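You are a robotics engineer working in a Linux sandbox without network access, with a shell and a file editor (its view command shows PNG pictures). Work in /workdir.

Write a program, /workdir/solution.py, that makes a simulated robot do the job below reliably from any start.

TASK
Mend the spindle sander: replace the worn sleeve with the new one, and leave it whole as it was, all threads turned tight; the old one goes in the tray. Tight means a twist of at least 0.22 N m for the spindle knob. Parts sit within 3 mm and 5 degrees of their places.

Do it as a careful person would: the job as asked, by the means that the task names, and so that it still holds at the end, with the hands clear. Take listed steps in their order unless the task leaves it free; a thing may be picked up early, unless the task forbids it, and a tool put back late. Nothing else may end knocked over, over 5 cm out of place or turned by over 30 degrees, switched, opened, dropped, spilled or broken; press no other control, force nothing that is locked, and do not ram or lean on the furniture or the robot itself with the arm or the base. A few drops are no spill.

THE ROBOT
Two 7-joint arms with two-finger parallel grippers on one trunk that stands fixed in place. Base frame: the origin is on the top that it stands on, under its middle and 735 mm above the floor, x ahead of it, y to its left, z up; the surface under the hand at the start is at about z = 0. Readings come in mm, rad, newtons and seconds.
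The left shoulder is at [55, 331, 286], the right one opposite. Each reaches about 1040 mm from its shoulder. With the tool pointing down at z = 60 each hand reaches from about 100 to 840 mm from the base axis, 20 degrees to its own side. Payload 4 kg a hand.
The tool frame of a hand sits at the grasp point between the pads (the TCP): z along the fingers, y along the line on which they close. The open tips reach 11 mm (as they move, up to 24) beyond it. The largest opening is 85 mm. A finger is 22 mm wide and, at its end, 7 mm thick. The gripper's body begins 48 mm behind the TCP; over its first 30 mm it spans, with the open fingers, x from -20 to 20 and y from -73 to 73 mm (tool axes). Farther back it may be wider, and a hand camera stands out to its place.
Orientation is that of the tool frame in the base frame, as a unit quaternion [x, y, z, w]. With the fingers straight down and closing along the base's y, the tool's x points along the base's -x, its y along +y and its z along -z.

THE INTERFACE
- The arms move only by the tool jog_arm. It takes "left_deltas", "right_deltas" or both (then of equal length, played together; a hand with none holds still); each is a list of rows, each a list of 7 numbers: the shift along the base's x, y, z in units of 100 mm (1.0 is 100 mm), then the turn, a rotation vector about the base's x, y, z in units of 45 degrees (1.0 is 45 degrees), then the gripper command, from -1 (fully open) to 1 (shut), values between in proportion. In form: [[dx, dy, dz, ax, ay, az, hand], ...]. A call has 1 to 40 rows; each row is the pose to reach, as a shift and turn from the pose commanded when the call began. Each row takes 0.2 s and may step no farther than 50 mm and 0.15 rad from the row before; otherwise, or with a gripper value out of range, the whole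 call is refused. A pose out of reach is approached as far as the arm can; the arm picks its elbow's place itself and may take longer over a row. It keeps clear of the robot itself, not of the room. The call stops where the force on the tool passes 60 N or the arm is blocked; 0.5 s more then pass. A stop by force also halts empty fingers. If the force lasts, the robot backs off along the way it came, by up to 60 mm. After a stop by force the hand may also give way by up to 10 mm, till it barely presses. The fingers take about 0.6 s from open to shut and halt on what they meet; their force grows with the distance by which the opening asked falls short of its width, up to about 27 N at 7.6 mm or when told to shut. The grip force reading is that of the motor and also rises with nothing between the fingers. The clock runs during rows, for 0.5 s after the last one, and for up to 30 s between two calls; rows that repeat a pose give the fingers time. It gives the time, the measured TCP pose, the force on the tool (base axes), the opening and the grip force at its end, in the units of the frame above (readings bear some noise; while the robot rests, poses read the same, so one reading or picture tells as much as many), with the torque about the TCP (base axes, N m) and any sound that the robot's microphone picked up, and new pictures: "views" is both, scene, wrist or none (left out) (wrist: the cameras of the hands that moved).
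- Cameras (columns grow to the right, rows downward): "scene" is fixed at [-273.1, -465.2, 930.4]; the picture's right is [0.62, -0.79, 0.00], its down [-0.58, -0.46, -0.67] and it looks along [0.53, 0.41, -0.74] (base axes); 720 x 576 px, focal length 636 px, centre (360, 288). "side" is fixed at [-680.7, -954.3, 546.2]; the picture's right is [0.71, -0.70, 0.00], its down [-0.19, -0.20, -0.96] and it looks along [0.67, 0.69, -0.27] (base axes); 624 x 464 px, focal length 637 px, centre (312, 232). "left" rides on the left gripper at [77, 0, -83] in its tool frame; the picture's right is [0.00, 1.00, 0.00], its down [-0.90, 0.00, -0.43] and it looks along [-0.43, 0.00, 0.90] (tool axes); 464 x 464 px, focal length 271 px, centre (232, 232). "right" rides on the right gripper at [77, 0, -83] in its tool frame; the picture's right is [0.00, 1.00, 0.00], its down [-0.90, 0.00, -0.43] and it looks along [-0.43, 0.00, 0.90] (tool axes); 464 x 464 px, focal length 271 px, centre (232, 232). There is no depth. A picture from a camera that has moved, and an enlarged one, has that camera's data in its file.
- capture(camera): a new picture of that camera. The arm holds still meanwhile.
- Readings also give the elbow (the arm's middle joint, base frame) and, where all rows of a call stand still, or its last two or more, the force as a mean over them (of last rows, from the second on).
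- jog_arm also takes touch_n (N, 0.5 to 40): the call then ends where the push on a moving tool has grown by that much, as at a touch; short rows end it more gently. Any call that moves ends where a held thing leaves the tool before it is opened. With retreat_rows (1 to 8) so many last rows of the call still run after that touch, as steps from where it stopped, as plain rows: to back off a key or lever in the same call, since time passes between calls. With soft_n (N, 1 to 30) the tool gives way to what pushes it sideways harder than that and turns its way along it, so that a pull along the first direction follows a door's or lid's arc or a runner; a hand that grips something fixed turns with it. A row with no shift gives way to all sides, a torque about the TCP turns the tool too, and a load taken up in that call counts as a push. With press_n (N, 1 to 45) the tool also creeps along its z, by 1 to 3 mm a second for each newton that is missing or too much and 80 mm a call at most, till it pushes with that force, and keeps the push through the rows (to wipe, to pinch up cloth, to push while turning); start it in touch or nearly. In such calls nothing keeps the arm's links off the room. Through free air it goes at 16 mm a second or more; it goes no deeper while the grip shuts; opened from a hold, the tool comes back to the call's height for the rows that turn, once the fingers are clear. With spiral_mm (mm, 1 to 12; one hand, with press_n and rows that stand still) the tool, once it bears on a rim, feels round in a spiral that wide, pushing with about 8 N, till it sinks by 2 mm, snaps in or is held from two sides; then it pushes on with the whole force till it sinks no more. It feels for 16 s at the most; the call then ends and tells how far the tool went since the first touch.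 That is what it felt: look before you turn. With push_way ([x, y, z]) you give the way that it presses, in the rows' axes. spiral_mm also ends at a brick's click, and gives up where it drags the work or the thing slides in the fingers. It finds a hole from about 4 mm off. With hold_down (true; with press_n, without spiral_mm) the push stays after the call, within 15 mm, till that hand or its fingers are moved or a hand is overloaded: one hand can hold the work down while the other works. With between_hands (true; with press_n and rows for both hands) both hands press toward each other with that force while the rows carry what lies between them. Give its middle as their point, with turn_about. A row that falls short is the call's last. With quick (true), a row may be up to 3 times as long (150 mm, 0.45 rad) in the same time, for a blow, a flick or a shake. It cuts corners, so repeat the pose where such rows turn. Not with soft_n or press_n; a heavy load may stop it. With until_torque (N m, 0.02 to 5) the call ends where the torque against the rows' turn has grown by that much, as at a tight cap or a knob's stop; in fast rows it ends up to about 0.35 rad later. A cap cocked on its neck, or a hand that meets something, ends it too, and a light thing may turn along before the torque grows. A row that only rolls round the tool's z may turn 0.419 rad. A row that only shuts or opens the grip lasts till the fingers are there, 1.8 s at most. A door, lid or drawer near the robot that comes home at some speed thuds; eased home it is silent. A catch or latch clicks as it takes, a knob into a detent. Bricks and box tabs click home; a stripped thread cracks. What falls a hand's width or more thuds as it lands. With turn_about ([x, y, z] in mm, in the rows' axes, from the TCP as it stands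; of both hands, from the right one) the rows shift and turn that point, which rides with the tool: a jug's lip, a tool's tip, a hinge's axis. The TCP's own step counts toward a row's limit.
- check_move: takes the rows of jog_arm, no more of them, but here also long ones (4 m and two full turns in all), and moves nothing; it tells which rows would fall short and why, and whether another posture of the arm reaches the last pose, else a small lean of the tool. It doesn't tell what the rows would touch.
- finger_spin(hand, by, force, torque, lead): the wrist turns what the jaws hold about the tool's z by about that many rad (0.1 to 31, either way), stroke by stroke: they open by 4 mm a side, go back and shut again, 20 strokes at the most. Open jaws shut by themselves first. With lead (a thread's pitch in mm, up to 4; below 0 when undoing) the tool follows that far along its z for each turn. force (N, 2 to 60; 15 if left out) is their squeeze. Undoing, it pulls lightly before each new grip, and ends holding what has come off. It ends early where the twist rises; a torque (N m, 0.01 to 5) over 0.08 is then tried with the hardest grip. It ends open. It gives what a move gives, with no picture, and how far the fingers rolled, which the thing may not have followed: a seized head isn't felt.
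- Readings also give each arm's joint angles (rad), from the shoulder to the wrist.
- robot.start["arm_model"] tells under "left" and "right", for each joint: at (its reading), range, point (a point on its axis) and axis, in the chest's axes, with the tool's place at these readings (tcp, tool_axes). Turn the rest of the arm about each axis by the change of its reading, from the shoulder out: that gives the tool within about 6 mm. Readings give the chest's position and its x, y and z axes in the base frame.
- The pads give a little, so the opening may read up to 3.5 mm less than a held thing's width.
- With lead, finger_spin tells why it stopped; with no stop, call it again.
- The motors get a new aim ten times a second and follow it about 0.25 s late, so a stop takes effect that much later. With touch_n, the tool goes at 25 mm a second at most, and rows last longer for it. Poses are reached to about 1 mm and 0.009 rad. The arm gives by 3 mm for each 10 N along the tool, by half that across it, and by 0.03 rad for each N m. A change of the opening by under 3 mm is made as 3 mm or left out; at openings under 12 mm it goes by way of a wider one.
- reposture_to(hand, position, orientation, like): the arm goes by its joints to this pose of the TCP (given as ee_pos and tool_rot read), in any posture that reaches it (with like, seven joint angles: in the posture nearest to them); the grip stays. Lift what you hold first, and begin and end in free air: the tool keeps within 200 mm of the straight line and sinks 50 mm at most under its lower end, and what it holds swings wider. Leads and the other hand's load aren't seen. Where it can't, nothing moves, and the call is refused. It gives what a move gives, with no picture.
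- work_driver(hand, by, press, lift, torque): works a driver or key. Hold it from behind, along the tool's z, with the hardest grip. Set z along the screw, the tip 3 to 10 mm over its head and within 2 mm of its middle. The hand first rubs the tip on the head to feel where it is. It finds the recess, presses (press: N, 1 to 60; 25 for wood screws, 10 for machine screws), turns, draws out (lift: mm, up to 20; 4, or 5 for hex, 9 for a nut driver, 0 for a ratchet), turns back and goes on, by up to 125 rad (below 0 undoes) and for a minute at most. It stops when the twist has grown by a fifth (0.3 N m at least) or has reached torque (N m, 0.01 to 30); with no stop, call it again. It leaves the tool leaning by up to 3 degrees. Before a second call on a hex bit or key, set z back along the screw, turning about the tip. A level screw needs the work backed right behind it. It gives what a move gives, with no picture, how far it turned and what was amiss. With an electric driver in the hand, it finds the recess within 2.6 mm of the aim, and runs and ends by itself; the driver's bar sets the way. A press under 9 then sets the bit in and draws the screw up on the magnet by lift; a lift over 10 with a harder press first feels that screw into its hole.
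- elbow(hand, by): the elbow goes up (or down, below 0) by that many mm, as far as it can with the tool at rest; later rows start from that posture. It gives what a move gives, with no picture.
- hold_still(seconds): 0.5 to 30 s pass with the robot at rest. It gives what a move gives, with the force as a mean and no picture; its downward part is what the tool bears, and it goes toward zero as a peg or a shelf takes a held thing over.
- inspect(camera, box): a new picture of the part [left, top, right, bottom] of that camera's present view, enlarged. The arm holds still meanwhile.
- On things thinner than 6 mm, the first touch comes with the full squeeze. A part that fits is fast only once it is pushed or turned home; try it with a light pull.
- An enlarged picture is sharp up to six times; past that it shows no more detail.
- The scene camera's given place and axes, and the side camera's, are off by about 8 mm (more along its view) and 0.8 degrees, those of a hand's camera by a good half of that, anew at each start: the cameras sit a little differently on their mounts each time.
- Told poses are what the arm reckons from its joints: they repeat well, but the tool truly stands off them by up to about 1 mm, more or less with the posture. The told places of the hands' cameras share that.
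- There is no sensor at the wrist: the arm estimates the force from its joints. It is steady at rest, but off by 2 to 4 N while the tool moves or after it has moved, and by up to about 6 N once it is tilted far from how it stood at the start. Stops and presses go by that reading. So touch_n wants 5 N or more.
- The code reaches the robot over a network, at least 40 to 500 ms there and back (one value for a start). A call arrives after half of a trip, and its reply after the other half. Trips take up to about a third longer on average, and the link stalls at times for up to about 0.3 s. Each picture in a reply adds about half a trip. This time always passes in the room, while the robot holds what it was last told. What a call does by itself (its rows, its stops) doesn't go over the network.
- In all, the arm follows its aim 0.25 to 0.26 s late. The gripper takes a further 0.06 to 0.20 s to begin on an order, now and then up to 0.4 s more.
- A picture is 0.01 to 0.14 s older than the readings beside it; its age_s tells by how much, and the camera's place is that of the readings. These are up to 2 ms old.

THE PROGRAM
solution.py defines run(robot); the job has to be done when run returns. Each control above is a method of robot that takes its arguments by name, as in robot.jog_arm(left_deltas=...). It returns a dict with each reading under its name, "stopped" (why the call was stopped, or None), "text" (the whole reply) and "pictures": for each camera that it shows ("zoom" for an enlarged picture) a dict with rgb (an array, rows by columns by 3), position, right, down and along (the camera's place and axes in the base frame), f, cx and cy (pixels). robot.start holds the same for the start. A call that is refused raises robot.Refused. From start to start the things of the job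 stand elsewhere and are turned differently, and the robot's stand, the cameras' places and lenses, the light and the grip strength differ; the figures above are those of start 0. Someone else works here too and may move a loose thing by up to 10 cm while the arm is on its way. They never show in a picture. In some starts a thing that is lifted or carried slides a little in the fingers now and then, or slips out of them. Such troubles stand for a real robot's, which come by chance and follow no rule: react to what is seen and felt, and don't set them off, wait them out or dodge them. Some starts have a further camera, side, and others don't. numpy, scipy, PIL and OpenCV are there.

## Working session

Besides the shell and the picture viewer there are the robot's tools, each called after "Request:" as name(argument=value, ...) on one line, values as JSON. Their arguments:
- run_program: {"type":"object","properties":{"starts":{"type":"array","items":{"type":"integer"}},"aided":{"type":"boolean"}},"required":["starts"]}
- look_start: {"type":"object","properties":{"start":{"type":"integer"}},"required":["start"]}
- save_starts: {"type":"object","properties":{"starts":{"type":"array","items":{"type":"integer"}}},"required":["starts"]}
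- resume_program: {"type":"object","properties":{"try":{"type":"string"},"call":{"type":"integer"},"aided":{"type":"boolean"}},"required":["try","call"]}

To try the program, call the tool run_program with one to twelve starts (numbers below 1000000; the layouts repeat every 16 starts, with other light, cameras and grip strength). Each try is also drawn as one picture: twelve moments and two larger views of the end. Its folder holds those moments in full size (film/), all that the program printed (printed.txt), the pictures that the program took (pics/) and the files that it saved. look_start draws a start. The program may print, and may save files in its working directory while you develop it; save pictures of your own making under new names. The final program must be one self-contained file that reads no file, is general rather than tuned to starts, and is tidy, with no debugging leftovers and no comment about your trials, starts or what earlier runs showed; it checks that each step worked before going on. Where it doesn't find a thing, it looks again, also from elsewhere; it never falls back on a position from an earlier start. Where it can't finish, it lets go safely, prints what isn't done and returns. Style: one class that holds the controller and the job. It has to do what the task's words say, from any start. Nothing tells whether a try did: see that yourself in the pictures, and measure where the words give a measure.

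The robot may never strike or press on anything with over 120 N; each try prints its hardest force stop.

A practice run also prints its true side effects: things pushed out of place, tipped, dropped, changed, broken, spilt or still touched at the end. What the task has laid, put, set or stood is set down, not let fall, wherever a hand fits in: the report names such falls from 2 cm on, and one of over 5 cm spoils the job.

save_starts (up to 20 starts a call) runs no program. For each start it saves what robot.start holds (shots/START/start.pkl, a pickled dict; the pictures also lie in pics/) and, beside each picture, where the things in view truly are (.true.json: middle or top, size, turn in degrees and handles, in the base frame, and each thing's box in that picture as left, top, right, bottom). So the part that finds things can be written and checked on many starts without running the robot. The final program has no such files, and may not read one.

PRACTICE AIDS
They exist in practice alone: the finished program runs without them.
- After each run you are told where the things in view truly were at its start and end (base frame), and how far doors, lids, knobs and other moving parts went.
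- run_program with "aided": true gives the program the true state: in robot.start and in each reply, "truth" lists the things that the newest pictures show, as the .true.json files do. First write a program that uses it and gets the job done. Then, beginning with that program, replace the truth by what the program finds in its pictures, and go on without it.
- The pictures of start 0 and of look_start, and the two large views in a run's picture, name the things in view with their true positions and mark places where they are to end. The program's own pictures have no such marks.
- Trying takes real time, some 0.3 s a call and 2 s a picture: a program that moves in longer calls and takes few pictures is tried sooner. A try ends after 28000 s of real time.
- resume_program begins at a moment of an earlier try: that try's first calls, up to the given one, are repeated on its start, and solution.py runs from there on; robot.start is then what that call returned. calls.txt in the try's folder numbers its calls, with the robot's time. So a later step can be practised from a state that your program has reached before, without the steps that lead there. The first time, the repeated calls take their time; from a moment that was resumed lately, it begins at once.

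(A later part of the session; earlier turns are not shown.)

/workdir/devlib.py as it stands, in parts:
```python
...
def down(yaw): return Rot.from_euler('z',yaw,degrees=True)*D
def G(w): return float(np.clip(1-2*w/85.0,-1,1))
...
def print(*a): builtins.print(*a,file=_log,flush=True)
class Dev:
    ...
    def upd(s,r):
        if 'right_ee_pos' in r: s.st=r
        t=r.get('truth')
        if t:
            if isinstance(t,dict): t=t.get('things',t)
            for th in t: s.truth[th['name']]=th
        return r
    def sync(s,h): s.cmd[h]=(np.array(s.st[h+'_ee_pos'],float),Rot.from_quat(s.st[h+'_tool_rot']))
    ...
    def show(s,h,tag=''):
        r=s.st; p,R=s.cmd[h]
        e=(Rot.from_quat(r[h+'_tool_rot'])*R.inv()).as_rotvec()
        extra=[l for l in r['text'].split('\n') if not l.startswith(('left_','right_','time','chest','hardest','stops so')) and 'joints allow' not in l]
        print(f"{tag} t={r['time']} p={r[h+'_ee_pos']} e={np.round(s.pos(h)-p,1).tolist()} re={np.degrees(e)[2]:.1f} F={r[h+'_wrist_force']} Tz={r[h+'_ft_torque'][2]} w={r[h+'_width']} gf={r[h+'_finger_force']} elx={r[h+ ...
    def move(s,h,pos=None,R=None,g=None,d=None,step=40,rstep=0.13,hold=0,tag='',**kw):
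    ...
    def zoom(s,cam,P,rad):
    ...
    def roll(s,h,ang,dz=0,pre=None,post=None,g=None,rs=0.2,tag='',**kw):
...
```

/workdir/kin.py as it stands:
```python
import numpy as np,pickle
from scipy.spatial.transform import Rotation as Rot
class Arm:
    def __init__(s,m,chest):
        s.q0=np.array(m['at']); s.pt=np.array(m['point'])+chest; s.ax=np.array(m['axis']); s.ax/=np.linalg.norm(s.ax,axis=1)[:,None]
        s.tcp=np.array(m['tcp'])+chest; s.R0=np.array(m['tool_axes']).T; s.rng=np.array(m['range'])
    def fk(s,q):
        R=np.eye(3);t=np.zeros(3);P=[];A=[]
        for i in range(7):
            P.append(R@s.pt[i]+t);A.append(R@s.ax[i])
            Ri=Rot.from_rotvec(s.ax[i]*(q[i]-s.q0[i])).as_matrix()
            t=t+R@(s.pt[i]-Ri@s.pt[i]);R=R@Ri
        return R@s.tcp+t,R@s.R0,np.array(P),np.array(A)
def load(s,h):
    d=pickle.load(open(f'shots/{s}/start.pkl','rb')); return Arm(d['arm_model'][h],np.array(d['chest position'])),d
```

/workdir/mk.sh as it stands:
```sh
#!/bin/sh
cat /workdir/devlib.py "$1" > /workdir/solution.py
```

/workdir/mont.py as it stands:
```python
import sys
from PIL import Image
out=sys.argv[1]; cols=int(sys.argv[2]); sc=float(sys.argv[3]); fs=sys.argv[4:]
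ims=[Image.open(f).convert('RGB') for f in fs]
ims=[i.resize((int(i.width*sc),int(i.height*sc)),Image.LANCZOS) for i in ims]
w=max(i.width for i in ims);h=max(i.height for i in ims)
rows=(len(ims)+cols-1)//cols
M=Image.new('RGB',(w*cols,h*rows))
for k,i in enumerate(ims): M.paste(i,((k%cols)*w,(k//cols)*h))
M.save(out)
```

Request:
resume_program(try="012_start0", call=178, aided=true)

```text
start 0: the program ran to its end; ended at 404 s after 22 calls; force stops 0; side effects: none; picture: runs/013_start0/film.png
truly, at the start (base frame, mm): new sleeve middle [59.0, -134.0, 37.0], turned -141.0 degrees; drum washer middle [186.0, 32.0, 116.0], turned -97.0 degrees; brass collar middle [186.0, 32.0, 127.0], turned -97.0 degrees; spindle guard middle [218.0, 29.0, 101.0], turned -97.0 degrees; spindle knob middle [186.0, 32.0, 147.0], turned -97.0 degrees; worn sleeve middle [186.0, 32.0, 73.0], turned -97.0 degrees; worn tray top [268.0, 259.0, 6.0], turned -97.0 degrees; leaflet middle [292.0, -322.0, 133.0], turned -97.0 degrees; tray middle [268.0, 259.0, 18.0], turned -97.0 degrees
truly, at the end (base frame, mm): new sleeve middle [59.0, -134.0, 37.0], turned -141.0 degrees; drum washer middle [186.0, 32.0, 116.0], turned -96.0 degrees; brass collar middle [186.0, 32.0, 127.0], turned -95.0 degrees; spindle guard middle [311.0, 134.0, 69.0], turned -97.0 degrees; spindle knob middle [186.0, 32.0, 150.0], turned 75.0 degrees; worn sleeve middle [185.0, 32.0, 73.0], turned -97.0 degrees; worn tray top [268.0, 259.0, 6.0], turned -97.0 degrees; tray middle [268.0, 259.0, 18.0], turned -97.0 degrees; leaflet middle [292.0, -322.0, 133.0], turned -97.0 degrees
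```

```bash
cd /workdir; R=$(ls -d runs/* | tail -1); grep -v '^wind' $R/log.txt | cut -c1-220; tail -1 $R/calls.txt
```

```text
 t=332.3 p=[187.2, 32.4, 170.2] e=[0.0, 0.1, 0.0] re=0.0 F=[1.2, -1.2, 0.7] Tz=0.06 w=55.6 gf=0.1 elx=119 []
 t=333.6 p=[185.5, 32.2, 173.2] e=[-0.5, 0.2, 0.7] re=0.1 F=[-1.2, -1.5, 0.2] Tz=0.1 w=55.6 gf=0.0 elx=126 []
 t=336.9 p=[185.8, 31.7, 172.1] e=[-0.2, -0.3, -0.4] re=0.1 F=[-0.4, -0.3, -0.8] Tz=-0.06 w=55.6 gf=0.2 elx=205 []
turn t=347.5 p=[186.6, 31.2, 172.2] e=[0.6, -0.8, 0.9] re=-0.0 F=[1.0, -3.5, 3.0] Tz=0.01 w=38.5 gf=27.0 elx=66 []
   truth spindle knob [[186.0, 32.0, 153.0], [40.0, 38.0, 26.0], 24.0, 0, [140.0, 166.0]]
turn t=361.6 p=[186.7, 31.0, 170.6] e=[0.7, -1.0, 0.5] re=-0.3 F=[1.3, -2.5, 0.0] Tz=0.0 w=38.0 gf=26.6 elx=68 []
   truth spindle knob [[186.0, 32.0, 152.0], [40.0, 38.0, 26.0], 95.0, 0, [139.0, 165.0]]
turn t=375.5 p=[186.8, 31.1, 169.5] e=[0.8, -0.9, 0.6] re=-0.1 F=[0.7, -1.3, 2.8] Tz=0.17 w=38.0 gf=27.0 elx=67 []
   truth spindle knob [[186.0, 32.0, 150.0], [40.0, 38.0, 26.0], 167.0, 0, [137.0, 163.0]]
turn t=386.5 p=[186.6, 32.4, 168.9] e=[0.6, 0.4, 1.2] re=-139.4 F=[0.6, -1.4, -0.6] Tz=0.05 w=38.0 gf=26.7 elx=166 ['stopped in row 11 (right hand): the torque grew by the amount asked; the commanded pose is now the meas
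   truth spindle knob [[186.0, 32.0, 150.0], [40.0, 38.0, 26.0], 99.0, 0, [137.0, 163.0]]
still t=388.1 p=[186.6, 32.4, 168.9] e=[0.0, 0.0, 0.0] re=0.1 F=[0.2, -1.6, -0.5] Tz=0.06 w=38.0 gf=26.6 elx=166 []
nudge t=389.4 p=[186.7, 32.4, 168.9] e=[0.1, 0.0, 0.0] re=-0.0 F=[-0.9, -1.6, -0.5] Tz=0.11 w=38.0 gf=27.1 elx=164 []
   truth spindle knob [[186.0, 32.0, 150.0], [40.0, 38.0, 26.0], 96.0, 0, [137.0, 163.0]]
nudge t=390.7 p=[186.7, 32.4, 168.9] e=[0.1, 0.0, 0.0] re=0.5 F=[-1.9, -0.6, -0.8] Tz=0.05 w=38.0 gf=26.5 elx=163 []
   truth spindle knob [[186.0, 32.0, 150.0], [40.0, 38.0, 26.0], 93.0, 0, [137.0, 163.0]]
nudge t=391.9 p=[186.7, 32.4, 168.9] e=[0.1, 0.0, 0.0] re=0.4 F=[-0.5, -0.7, -1.3] Tz=0.04 w=38.0 gf=27.1 elx=161 []
   truth spindle knob [[186.0, 32.0, 150.0], [40.0, 38.0, 26.0], 90.0, 0, [137.0, 163.0]]
nudge t=393.2 p=[186.7, 32.5, 168.9] e=[0.1, 0.1, 0.0] re=0.2 F=[0.5, -1.2, -0.7] Tz=0.15 w=38.0 gf=27.1 elx=160 []
   truth spindle knob [[186.0, 32.0, 150.0], [40.0, 38.0, 26.0], 87.0, 0, [137.0, 163.0]]
nudge t=394.4 p=[186.8, 32.5, 168.8] e=[0.2, 0.1, -0.1] re=0.1 F=[1.1, -0.5, -1.3] Tz=0.06 w=38.0 gf=27.0 elx=158 []
   truth spindle knob [[186.0, 32.0, 150.0], [40.0, 38.0, 26.0], 84.0, 0, [137.0, 163.0]]
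nudge t=395.7 p=[186.8, 32.5, 168.8] e=[0.2, 0.1, -0.1] re=0.0 F=[2.3, -1.9, 0.4] Tz=0.02 w=38.0 gf=26.8 elx=157 []
   truth spindle knob [[186.0, 32.0, 150.0], [40.0, 38.0, 26.0], 81.0, 0, [137.0, 163.0]]
nudge t=396.9 p=[186.8, 32.5, 168.8] e=[0.2, 0.1, -0.1] re=0.1 F=[2.1, -0.6, 0.1] Tz=-0.01 w=38.0 gf=26.7 elx=155 []
   truth spindle knob [[186.0, 32.0, 150.0], [40.0, 38.0, 26.0], 78.0, 0, [137.0, 163.0]]
nudge t=398.1 p=[186.8, 32.6, 168.8] e=[0.2, 0.2, -0.1] re=0.0 F=[1.5, -0.1, -0.1] Tz=-0.01 w=38.0 gf=26.5 elx=154 []
   truth spindle knob [[186.0, 32.0, 150.0], [40.0, 38.0, 26.0], 75.0, 0, [137.0, 163.0]]
still t=400.8 p=[186.8, 32.6, 168.8] e=[0.2, 0.2, -0.1] re=0.0 F=[1.6, -0.1, 0.1] Tz=0.01 w=38.0 gf=26.9 elx=154 []
open t=402.6 p=[186.8, 32.6, 168.8] e=[0.2, 0.2, -0.1] re=0.0 F=[1.4, -0.1, 0.0] Tz=-0.02 w=55.9 gf=0.1 elx=154 []
   truth spindle knob [[186.0, 32.0, 150.0], [40.0, 38.0, 26.0], 75.0, 0, [137.0, 163.0]]
still t=404.2 p=[186.8, 32.6, 168.8] e=[0.2, 0.2, -0.1] re=0.0 F=[1.5, -0.1, 0.0] Tz=-0.03 w=55.9 gf=0.1 elx=154 []
200 404.2 s hold_still
```

```bash
cd /workdir; cat > e9.py <<'E'
def run(robot):
    d=Dev(robot); h='right'
    S=np.array([186,32,0.])
    d.move(h,S+[0,0,220],down(-97),tag='over knob',g=G(58))
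    d.move(h,S+[0,0,166],tag='at knob',step=20,hold=4)
    d.move(h,g=1,hold=6,tag='shut')
    def yaw():
        t={x['name']:x for x in d.st['truth']}.get('spindle knob'); print('      knob',t and t['yaw'])
    d.zoom('side',S+[0,0,150],40)
    for i in range(4): d.roll(h,1.5,tag='loosen',post=4); yaw()
    for i in range(3): d.roll(h,10,tag='loosen',post=4); yaw()
    d.roll(h,-15,tag='tighten',post=4); yaw()
    for i in range(22):
        d.roll(h,-4,tag='tighten',post=4); yaw()
    d.move(h,g=G(56),hold=4,tag='open');yaw()
E
./mk.sh e9.py
```

```text
(no output)
```

Request:
resume_program(try="004_start0", call=23, aided=true)

```text
start 0: the program ran to its end; ended at 91 s after 36 calls; force stops 0; side effects: none; picture: runs/014_start0/film.png
truly, at the start (base frame, mm): new sleeve middle [59.0, -134.0, 37.0], turned -141.0 degrees; drum washer middle [186.0, 32.0, 116.0], turned -97.0 degrees; brass collar middle [186.0, 32.0, 127.0], turned -97.0 degrees; spindle guard middle [218.0, 29.0, 101.0], turned -97.0 degrees; spindle knob middle [186.0, 32.0, 147.0], turned -97.0 degrees; worn sleeve middle [186.0, 32.0, 73.0], turned -97.0 degrees; worn tray top [268.0, 259.0, 6.0], turned -97.0 degrees; leaflet middle [292.0, -322.0, 133.0], turned -97.0 degrees; tray middle [268.0, 259.0, 18.0], turned -97.0 degrees
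truly, at the end (base frame, mm): rubber drum middle [186.0, 32.0, 74.0], turned -97.0 degrees; new sleeve middle [59.0, -134.0, 37.0], turned -141.0 degrees; drum washer middle [186.0, 32.0, 116.0], turned -97.0 degrees; brass collar middle [186.0, 32.0, 127.0], turned -97.0 degrees; spindle guard middle [311.0, 134.0, 69.0], turned -97.0 degrees; spindle knob middle [186.0, 32.0, 147.0], turned -134.0 degrees; worn sleeve middle [186.0, 32.0, 73.0], turned -97.0 degrees; worn tray top [268.0, 259.0, 6.0], turned -97.0 degrees; tray middle [268.0, 259.0, 18.0], turned -97.0 degrees; leaflet middle [292.0, -322.0, 133.0], turned -97.0 degrees
```

```bash
cd /workdir; R=$(ls -d runs/* | tail -1); sed -e 's/ p=[^]]*]//' -e 's/ e=[^]]*]//' $R/log.txt | tr '\n' '|' | sed 's/|      knob/ knob/g' | tr '|' '\n' | cut -c1-200
```

```text
over knob t=33.5 re=-0.2 F=[-1.2, -1.6, -2.3] Tz=0.14 w=58.5 gf=0.1 elx=86 []
at knob t=35.6 re=0.0 F=[1.5, 0.5, -0.2] Tz=0.17 w=58.5 gf=0.1 elx=91 []
shut t=38.0 re=-0.1 F=[2.6, 0.2, 0.0] Tz=0.12 w=38.0 gf=26.7 elx=91 []
loosen t=40.1 re=-0.2 F=[3.2, 1.1, -0.7] Tz=0.08 w=38.0 gf=27.0 elx=92 [] knob -95.0
loosen t=41.7 re=0.0 F=[1.9, -0.2, -0.6] Tz=0.02 w=38.0 gf=26.9 elx=92 [] knob -94.0
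loosen t=43.4 re=-0.1 F=[2.1, -0.4, -1.7] Tz=0.12 w=38.0 gf=26.7 elx=93 [] knob -92.0
loosen t=45.0 re=-0.1 F=[1.7, 0.1, -1.3] Tz=-0.01 w=38.0 gf=26.9 elx=94 [] knob -91.0
loosen t=46.6 re=-0.2 F=[1.3, 0.2, -0.8] Tz=0.16 w=38.0 gf=27.2 elx=99 [] knob -81.0
loosen t=48.3 re=-0.0 F=[2.7, 0.0, 0.1] Tz=-0.09 w=38.0 gf=27.0 elx=104 [] knob -71.0
loosen t=49.9 re=0.1 F=[4.2, 0.6, 0.8] Tz=0.06 w=38.0 gf=26.4 elx=108 [] knob -61.0
tighten t=51.8 re=0.3 F=[2.1, -0.4, 0.0] Tz=0.15 w=38.0 gf=26.5 elx=100 [] knob -75.0
tighten t=53.4 re=0.3 F=[1.2, -0.4, -0.1] Tz=0.1 w=38.0 gf=27.0 elx=98 [] knob -79.0
tighten t=55.0 re=0.2 F=[1.1, -1.0, -0.3] Tz=0.16 w=38.0 gf=26.6 elx=97 [] knob -83.0
tighten t=56.7 re=0.3 F=[3.0, -0.7, 0.4] Tz=0.19 w=38.0 gf=27.0 elx=95 [] knob -87.0
tighten t=58.3 re=0.2 F=[3.5, 0.9, 0.7] Tz=0.11 w=38.0 gf=26.4 elx=94 [] knob -91.0
tighten t=60.0 re=0.2 F=[5.0, 1.0, 1.2] Tz=0.24 w=38.0 gf=26.3 elx=92 [] knob -95.0
tighten t=61.6 re=0.3 F=[2.1, -0.5, -1.2] Tz=0.22 w=38.0 gf=27.5 elx=91 [] knob -99.0
tighten t=63.2 re=0.5 F=[2.6, -0.1, -0.2] Tz=0.08 w=38.0 gf=26.7 elx=89 [] knob -103.0
tighten t=64.9 re=0.4 F=[3.1, -0.3, -0.5] Tz=0.21 w=38.0 gf=26.9 elx=87 [] knob -107.0
tighten t=66.5 re=0.2 F=[2.6, -1.1, 1.2] Tz=0.09 w=38.0 gf=27.1 elx=86 [] knob -111.0
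tighten t=68.2 re=0.4 F=[1.4, -3.0, 1.6] Tz=0.06 w=38.0 gf=26.8 elx=84 [] knob -115.0
tighten t=69.8 re=0.5 F=[1.5, -3.9, 1.5] Tz=0.09 w=38.0 gf=26.7 elx=83 [] knob -119.0
tighten t=71.4 re=0.4 F=[-1.2, -0.8, 0.4] Tz=0.45 w=38.0 gf=27.4 elx=82 [] knob -123.0
tighten t=73.0 re=0.8 F=[-0.9, -0.7, -0.3] Tz=0.77 w=38.0 gf=26.9 elx=80 [] knob -126.0
tighten t=74.7 re=1.0 F=[-0.3, -1.8, 1.9] Tz=0.45 w=38.0 gf=26.7 elx=75 [] knob -129.0
tighten t=76.3 re=1.0 F=[0.3, 0.0, 2.8] Tz=0.53 w=38.5 gf=26.4 elx=73 [] knob -133.0
tighten t=78.0 re=0.9 F=[-0.3, -1.3, 2.4] Tz=0.62 w=38.7 gf=26.9 elx=72 [] knob -133.0
tighten t=79.6 re=0.9 F=[0.8, -0.4, 2.1] Tz=0.49 w=39.5 gf=27.0 elx=70 [] knob -133.0
tighten t=82.0 re=0.5 F=[0.1, -0.2, 0.6] Tz=0.21 w=39.5 gf=26.9 elx=68 [] knob -133.0
tighten t=83.6 re=0.5 F=[0.8, -0.7, 0.3] Tz=0.35 w=40.0 gf=26.6 elx=67 [] knob -134.0
tighten t=85.3 re=0.5 F=[-2.9, -4.3, -0.4] Tz=0.03 w=39.5 gf=27.0 elx=65 [] knob -134.0
tighten t=86.9 re=0.6 F=[0.5, -3.3, -1.4] Tz=0.11 w=39.5 gf=26.8 elx=64 [] knob -134.0
tighten t=88.5 re=0.2 F=[0.7, -1.9, -2.2] Tz=0.22 w=38.7 gf=26.5 elx=62 [] knob -134.0
open t=91.3 re=0.1 F=[0.2, -0.7, -1.7] Tz=-0.1 w=55.9 gf=0.0 elx=62 [] knob -134.0
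```

```bash
cd /workdir; cat > e10.py <<'E'
def run(robot):
    d=Dev(robot); h='right'
    t=d.truth['spindle knob']; S=np.array([*t['centre'][:2],0.]); yaw=t['yaw']+90
    u=np.array([np.cos(np.radians(yaw)),np.sin(np.radians(yaw)),0]); v=np.array([-u[1],u[0],0])
    C=S+70*u
    d.move('left',d=[-60,60,30])
    d.move(h,C+[0,0,260],down(yaw)); d.move(h,C+[0,0,150]); d.move(h,g=1,hold=2); d.move(h,d=[0,0,40],step=10)
    P=S+150*u+115*v
    d.move(h,S+150*u+[0,0,190]); d.move(h,P+[0,0,190]); d.move(h,P+[0,0,122]); d.move(h,P+[0,0,114],touch_n=6,step=2); d.move(h,g=-1,hold=2); d.move(h,d=[0,0,100])
    d.move(h,S+[0,0,220],down(-97),tag='over knob',g=G(58))
    d.move(h,S+[0,0,166],tag='at knob',step=20,views='wrist')
    d.move(h,g=1,hold=3,tag='shut')
    def yaw():
        t={x['name']:x for x in d.st['truth']}.get('spindle knob'); print('      knob',t and t['yaw'])
    def twist(tag):
        a=d.upd(robot.hold_still(seconds=1))['right_ft_torque'][2]
        d.move(h,g=G(56),hold=2,tag=' open')
        b=d.upd(robot.hold_still(seconds=1))['right_ft_torque'][2]
        print('TWIST',tag,round(a-b,2),a,b); yaw()
    d.roll(h,40,tag='loosen')
    if d.st['right_finger_force']<35:
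        for tq in (0.25,0.35,0.5):
            r=d.upd(robot.finger_spin(hand=h,by=1.4,force=20,lead=1.5,torque=tq)); d.show(h,'spin'); d.sync(h); yaw()
    else:
        d.roll(h,-100,rs=0.1,until_torque=0.3,tag='tighten'); twist('first')
        for i in range(5):
            d.roll(h,-5,pre=4,g=1,tag='nudge'); twist('nudge')
        d.roll(h,-40,pre=4,g=1,tag='force'); twist('force')
E
./mk.sh e10.py
```

```text
(no output)
```

Request:
run_program(starts=[0,3,2], aided=true)

```text
start 0: the program ran to its end; ended at 63 s after 18 calls; force stops 0; side effects: none; picture: runs/015_start0/film.png
truly, at the start (base frame, mm): new sleeve middle [59.0, -134.0, 37.0], turned -141.0 degrees; drum washer middle [186.0, 32.0, 116.0], turned -97.0 degrees; brass collar middle [186.0, 32.0, 127.0], turned -97.0 degrees; spindle guard middle [218.0, 29.0, 101.0], turned -97.0 degrees; spindle knob middle [186.0, 32.0, 147.0], turned -97.0 degrees; worn sleeve middle [186.0, 32.0, 73.0], turned -97.0 degrees; worn tray top [268.0, 259.0, 6.0], turned -97.0 degrees; leaflet middle [292.0, -322.0, 133.0], turned -97.0 degrees; tray middle [268.0, 259.0, 18.0], turned -97.0 degrees
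truly, at the end (base frame, mm): new sleeve middle [59.0, -134.0, 37.0], turned -141.0 degrees; drum washer middle [186.0, 32.0, 116.0], turned -97.0 degrees; brass collar middle [186.0, 32.0, 127.0], turned -97.0 degrees; spindle guard middle [312.0, 133.0, 69.0], turned -97.0 degrees; spindle knob middle [186.0, 32.0, 147.0], turned -125.0 degrees; worn sleeve middle [186.0, 32.0, 73.0], turned -97.0 degrees; worn tray top [268.0, 259.0, 6.0], turned -97.0 degrees; tray middle [268.0, 259.0, 18.0], turned -97.0 degrees; leaflet middle [292.0, -322.0, 133.0], turned -97.0 degrees

start 3: the program ran to its end; ended at 76 s after 43 calls; force stops 0; side effects: none; picture: runs/015_start3/film.png
truly, at the start (base frame, mm): new sleeve middle [103.0, -82.0, 37.0], turned -6.0 degrees; drum washer middle [186.0, 132.0, 116.0], turned -97.0 degrees; brass collar middle [186.0, 132.0, 127.0], turned -97.0 degrees; spindle guard middle [218.0, 129.0, 101.0], turned -97.0 degrees; spindle knob middle [186.0, 132.0, 147.0], turned -97.0 degrees; worn sleeve middle [186.0, 132.0, 73.0], turned -97.0 degrees; worn tray top [268.0, 359.0, 6.0], turned -97.0 degrees; tray middle [268.0, 359.0, 18.0], turned -97.0 degrees; leaflet middle [292.0, -222.0, 133.0], turned -97.0 degrees
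truly, at the end (base frame, mm): new sleeve middle [103.0, -82.0, 37.0], turned -6.0 degrees; drum washer middle [186.0, 132.0, 116.0], turned -97.0 degrees; brass collar middle [186.0, 132.0, 127.0], turned -97.0 degrees; spindle guard middle [312.0, 233.0, 69.0], turned -97.0 degrees; spindle knob middle [186.0, 132.0, 147.0], turned -138.0 degrees; worn sleeve middle [186.0, 132.0, 73.0], turned -97.0 degrees; worn tray top [268.0, 359.0, 6.0], turned -97.0 degrees; tray middle [268.0, 359.0, 18.0], turned -97.0 degrees; leaflet middle [292.0, -222.0, 133.0], turned -97.0 degrees

start 2: the program ran to its end; ended at 74 s after 43 calls; force stops 0; side effects: none; picture: runs/015_start2/film.png
truly, at the start (base frame, mm): new sleeve middle [95.0, -88.0, 37.0], turned -84.0 degrees; drum washer middle [186.0, 132.0, 116.0], turned -97.0 degrees; brass collar middle [186.0, 132.0, 127.0], turned -97.0 degrees; spindle guard middle [218.0, 129.0, 101.0], turned -97.0 degrees; spindle knob middle [186.0, 132.0, 147.0], turned -97.0 degrees; worn sleeve middle [186.0, 132.0, 73.0], turned -97.0 degrees; worn tray top [268.0, 359.0, 6.0], turned -97.0 degrees; leaflet middle [279.0, -215.0, 133.0], turned -95.0 degrees; tray middle [268.0, 359.0, 18.0], turned -97.0 degrees
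truly, at the end (base frame, mm): new sleeve middle [95.0, -88.0, 37.0], turned -84.0 degrees; drum washer middle [186.0, 132.0, 116.0], turned -97.0 degrees; brass collar middle [186.0, 132.0, 127.0], turned -97.0 degrees; spindle guard middle [311.0, 233.0, 69.0], turned -97.0 degrees; spindle knob middle [186.0, 132.0, 147.0], turned -144.0 degrees; worn sleeve middle [186.0, 132.0, 73.0], turned -97.0 degrees; worn tray top [268.0, 359.0, 6.0], turned -97.0 degrees; tray middle [268.0, 359.0, 18.0], turned -97.0 degrees; leaflet middle [279.0, -215.0, 133.0], turned -95.0 degrees
```

```bash
cd /workdir; for R in runs/015_*; do echo $R; sed -n '/^shut/,$p' $R/log.txt | grep -v '^ open' | sed -e 's/ p=[^]]*]//' -e 's/ e=[^]]*]//'  | tr '\n' '|' | sed 's/|      knob/ knob/g' | tr '|' '\n' | cut -c1-300; done
```

```text
runs/015_start0
shut t=23.1 re=0.0 F=[0.7, -3.2, 0.8] Tz=0.2 w=38.0 gf=26.4 elx=90 []
loosen t=24.5 re=-0.2 F=[3.2, -3.1, -0.7] Tz=0.01 w=38.0 gf=26.7 elx=109 []
spin t=38.7 re=-19.4 F=[-0.7, 0.1, 1.2] Tz=0.03 w=57.2 gf=0.0 elx=108 ['fingers rolled: 0.716', 'strokes: 2', 'stopped: the twist at the wrist rose to the torque asked for'] knob -114.0
spin t=50.6 re=-6.7 F=[-1.7, 0.0, 1.2] Tz=0.06 w=57.2 gf=0.0 elx=107 ['fingers rolled: 0.017', 'strokes: 2', 'stopped: the twist at the wrist rose to the torque asked for'] knob -120.0
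spin t=62.6 re=-5.8 F=[-1.2, -2.0, -1.0] Tz=0.12 w=57.2 gf=0.1 elx=106 ['fingers rolled: 0.017', 'strokes: 2', 'stopped: the twist at the wrist rose to the torque asked for'] knob -125.0
runs/015_start2
shut t=21.8 re=-0.4 F=[0.3, 0.4, -0.3] Tz=0.14 w=38.0 gf=39.7 elx=68 []
loosen t=23.2 re=-0.2 F=[-0.8, -0.5, 2.2] Tz=0.08 w=38.0 gf=39.6 elx=97 []
tighten t=26.7 re=38.5 F=[-1.8, 0.1, 0.3] Tz=0.1 w=38.0 gf=39.5 elx=56 ['stopped in row 12 (right hand): the torque grew by the amount asked; the commanded pose is now the measured one']
TWIST first 0.38 0.33 -0.05 knob -117.0
nudge t=33.3 re=1.2 F=[0.0, 1.1, 1.4] Tz=0.07 w=38.0 gf=39.7 elx=55 []
TWIST nudge -0.07 -0.06 0.01 knob -122.0
nudge t=40.1 re=1.4 F=[0.8, 1.3, 0.0] Tz=0.65 w=38.3 gf=38.8 elx=53 []
TWIST nudge -0.22 -0.37 -0.15 knob -126.0
nudge t=46.9 re=1.5 F=[-0.7, -0.9, -0.7] Tz=0.81 w=38.3 gf=40.1 elx=50 []
TWIST nudge 0.23 0.19 -0.04 knob -131.0
nudge t=53.7 re=2.0 F=[0.2, 1.5, -1.4] Tz=0.53 w=38.3 gf=39.5 elx=48 []
TWIST nudge 0.44 0.28 -0.16 knob -135.0
nudge t=60.7 re=2.4 F=[1.7, -0.5, -0.6] Tz=0.92 w=38.9 gf=39.5 elx=45 []
TWIST nudge 0.35 0.35 0.0 knob -138.0
force t=68.1 re=2.5 F=[2.1, 1.5, -0.1] Tz=1.32 w=38.3 gf=40.3 elx=16 []
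TWIST force 0.47 0.49 0.02 knob -144.0
runs/015_start3
shut t=22.4 re=0.1 F=[-0.4, -0.8, -0.4] Tz=0.01 w=38.1 gf=40.1 elx=70 []
loosen t=23.9 re=0.1 F=[1.4, -2.8, 1.6] Tz=-0.02 w=38.1 gf=40.5 elx=95 []
tighten t=27.1 re=45.6 F=[-0.7, -0.2, 2.9] Tz=-0.09 w=38.1 gf=40.3 elx=59 ['stopped in row 11 (right hand): the torque grew by the amount asked; the commanded pose is now the measured one']
TWIST first 0.29 0.28 -0.01 knob -111.0
nudge t=34.1 re=0.6 F=[-1.6, 1.9, -1.1] Tz=0.34 w=38.1 gf=41.4 elx=57 []
TWIST nudge -0.02 -0.06 -0.04 knob -116.0
nudge t=41.1 re=0.6 F=[-1.4, -0.2, -0.9] Tz=0.34 w=38.1 gf=41.2 elx=54 []
TWIST nudge 0.31 0.22 -0.09 knob -120.0
nudge t=48.1 re=1.1 F=[-0.5, -1.6, 0.1] Tz=0.44 w=38.1 gf=41.2 elx=52 []
TWIST nudge 0.2 0.07 -0.13 knob -125.0
nudge t=55.4 re=1.5 F=[0.7, 0.2, 1.0] Tz=0.14 w=38.4 gf=40.4 elx=50 []
TWIST nudge 0.26 0.11 -0.15 knob -129.0
nudge t=62.3 re=1.5 F=[-1.0, 1.8, -1.1] Tz=0.51 w=38.4 gf=40.5 elx=46 []
TWIST nudge 0.16 -0.04 -0.2 knob -133.0
force t=70.8 re=0.9 F=[1.0, 3.4, -1.2] Tz=0.55 w=38.4 gf=39.5 elx=23 []
TWIST force 0.33 0.18 -0.15 knob -138.0
```

```bash
cd /workdir; cat > t1.py <<'E'
from kin import *
np.set_printoptions(precision=2,suppress=True,linewidth=200)
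D=Rot.from_quat([0,1,0,0])
def down(y): return Rot.from_euler('z',y,degrees=True)*D
def follow(a,q,p1,R1,W=np.ones(7),k=0,qn=None):
    p0,R0,_,_=a.fk(q); R0=Rot.from_matrix(R0); rv=(R1*R0.inv()).as_rotvec(); n=40
    for i in range(1,n+1):
        pt=p0+(np.array(p1)-p0)*i/n; Rt=Rot.from_rotvec(rv*i/n)*R0
        for _ in range(2):
            p,R,P,A=a.fk(q); J=np.vstack([np.cross(A,p-P).T/1000,A.T])
            e=np.r_[(pt-p)/1000,(Rt*Rot.from_matrix(R).inv()).as_rotvec()]
            JW=J*W; q=q+W*(JW.T@np.linalg.solve(JW@JW.T+1e-6*np.eye(6),e))
    return q
def test(s,h,seq,**k):
    a,d=load(s,h); q=np.array(d[h+'_joint angles'])
    for p,y,el in seq:
        q=follow(a,q,p,down(y),**k); print(s,h,np.round(a.fk(q)[2][3]),el,q)
test(1,'left',[([300,450,400],0,[28,582,621])])
test(7,'left',[([300,450,400],0,[4,338,703])])
test(1,'right',[([200,42,330],-3.5,[120,-255,696]),([373,42,230],-7,[213,-200,656]),([373,42,62],-7,[265,-142,601]),([373,42,250],-7,[207,-205,660]),([200,0,260],-7,[114,-273,699]),([250,100,260],-7,[165,-186,667])])
test(2,'right',[([200,-88,330],-100,[53,-357,706]),([95,-88,230],-200,[57,-351,706]),([95,-88,110],-200,[94,-237,695]),([95,-88,62],-200,[103,-172,674]),([95,-88,250],-200,[53,-363,705]),([200,0,260],-200,[99,-267,700]),([250,100,260],-200,[144,-178,669])])
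test(0,'right',[([200,-134,330],-90,[20,-385,701]),([59,-134,230],-180,[-7,-399,696]),([59,-134,110],-180,[114,-267,698])])
E
python3 t1.py
```

```text
1 left [ 29. 582. 621.] [28, 582, 621] [ 1.42 -0.66  0.94  1.69  0.54  1.84  2.71]
7 left [  6. 338. 703.] [4, 338, 703] [ 0.04 -0.13  0.42  1.67  0.06  1.59 -2.76]
1 right [ 117. -256.  696.] [120, -255, 696] [ 0.97  0.23 -0.3   1.54  0.07  1.39  1.8 ]
1 right [ 210. -200.  657.] [213, -200, 656] [ 0.74  0.49 -0.2   1.47  0.1   1.19  2.06]
1 right [ 263. -141.  602.] [265, -142, 601] [ 0.77  0.72 -0.16  1.69  0.15  0.74  2.02]
1 right [ 205. -204.  660.] [207, -205, 660] [ 0.74  0.48 -0.2   1.43  0.1   1.24  2.07]
1 right [ 111. -272.  699.] [114, -273, 699] [ 0.92  0.19 -0.29  1.82  0.06  1.14  1.79]
1 right [ 164. -186.  667.] [165, -186, 667] [ 0.98  0.44 -0.27  1.47  0.12  1.25  1.76]
2 right [  54. -359.  706.] [53, -357, 706] [ 1.19 -0.07  0.14  1.85  0.01  1.36  0.34]
2 right [  58. -352.  706.] [57, -351, 706] [ 1.24 -0.05 -0.17  2.18 -0.01  1.01 -1.76]
2 right [  93. -239.  695.] [94, -237, 695] [ 1.28  0.23 -0.17  2.41  0.08  0.5  -1.86]
2 right [ 102. -173.  674.] [103, -172, 674] [ 1.34  0.4  -0.1   2.48  0.15  0.27 -1.93]
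2 right [  54. -364.  705.] [53, -363, 705] [ 1.23 -0.08 -0.17  2.13 -0.02  1.09 -1.75]
2 right [  97. -267.  700.] [99, -267, 700] [ 1.12  0.18 -0.06  1.82  0.01  1.14 -1.53]
2 right [ 140. -177.  670.] [144, -178, 669] [ 1.12  0.42 -0.04  1.47  0.02  1.25 -1.52]
0 right [  22. -386.  701.] [20, -385, 701] [ 0.89 -0.16 -0.04  1.93 -0.01  1.37  0.64]
0 right [  -5. -399.  696.] [-7, -399, 696] [ 0.75 -0.22 -0.65  2.27 -0.15  1.05 -1.31]
0 right [ 114. -268.  699.] [114, -267, 698] [ 0.93  0.21 -0.72  2.53  0.3   0.47 -1.92]
```

```bash
cd /workdir; cat > e11.py <<'E'
def run(robot):
    d=Dev(robot); h='right'
    d.move('left',[250,480,430])
    d.move(h,[150,-20,300],down(-50))
    d.zoom('side',[150,-20,400],170)
    d.move(h,[150,-20,300],down(-140),g=G(56))
    d.zoom('side',[150,-20,400],170)
    d.zoom('side',[0,0,130],170)
    d.zoom('scene',[0,0,130],150)
    d.move(h,[200,-60,330],down(-180),views='wrist')
    d.move(h,[200,120,330],down(-120),views='wrist')
    d.move(h,[200,-100,380],down(-90),views='wrist')
    d.move(h,[250,30,400],down(0),views='wrist')
E
./mk.sh e11.py
```

```text
(no output)
```

Request:
run_program(starts=[0])

```text
start 0: the program ran to its end; ended at 18 s after 11 calls; force stops 0; side effects: none; picture: runs/016_start0/film.png
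truly, at the start (base frame, mm): new sleeve middle [59.0, -134.0, 37.0], turned -141.0 degrees; drum washer middle [186.0, 32.0, 116.0], turned -97.0 degrees; brass collar middle [186.0, 32.0, 127.0], turned -97.0 degrees; spindle guard middle [218.0, 29.0, 101.0], turned -97.0 degrees; spindle knob middle [186.0, 32.0, 147.0], turned -97.0 degrees; worn sleeve middle [186.0, 32.0, 73.0], turned -97.0 degrees; worn tray top [268.0, 259.0, 6.0], turned -97.0 degrees; leaflet middle [292.0, -322.0, 133.0], turned -97.0 degrees; tray middle [268.0, 259.0, 18.0], turned -97.0 degrees
truly, at the end (base frame, mm): new sleeve middle [59.0, -134.0, 37.0], turned -141.0 degrees; drum washer middle [186.0, 32.0, 116.0], turned -97.0 degrees; brass collar middle [186.0, 32.0, 127.0], turned -97.0 degrees; spindle guard middle [218.0, 29.0, 101.0], turned -97.0 degrees; spindle knob middle [186.0, 32.0, 147.0], turned -97.0 degrees; worn sleeve middle [186.0, 32.0, 73.0], turned -97.0 degrees; worn tray top [268.0, 259.0, 6.0], turned -97.0 degrees
```

```bash
cd /workdir; R=$(ls -d runs/* | tail -1); ls $R/pics/*.png | grep -v 000_; python3 mont.py pics/m1.png 4 1 $(ls $R/pics/*.png | grep -v 000_)
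```

```text
runs/016_start0/pics/003_zoom.png
runs/016_start0/pics/006_zoom.png
runs/016_start0/pics/007_zoom.png
runs/016_start0/pics/008_zoom.png
runs/016_start0/pics/009_right.png
runs/016_start0/pics/010_right.png
runs/016_start0/pics/011_right.png
runs/016_start0/pics/013_right.png
```

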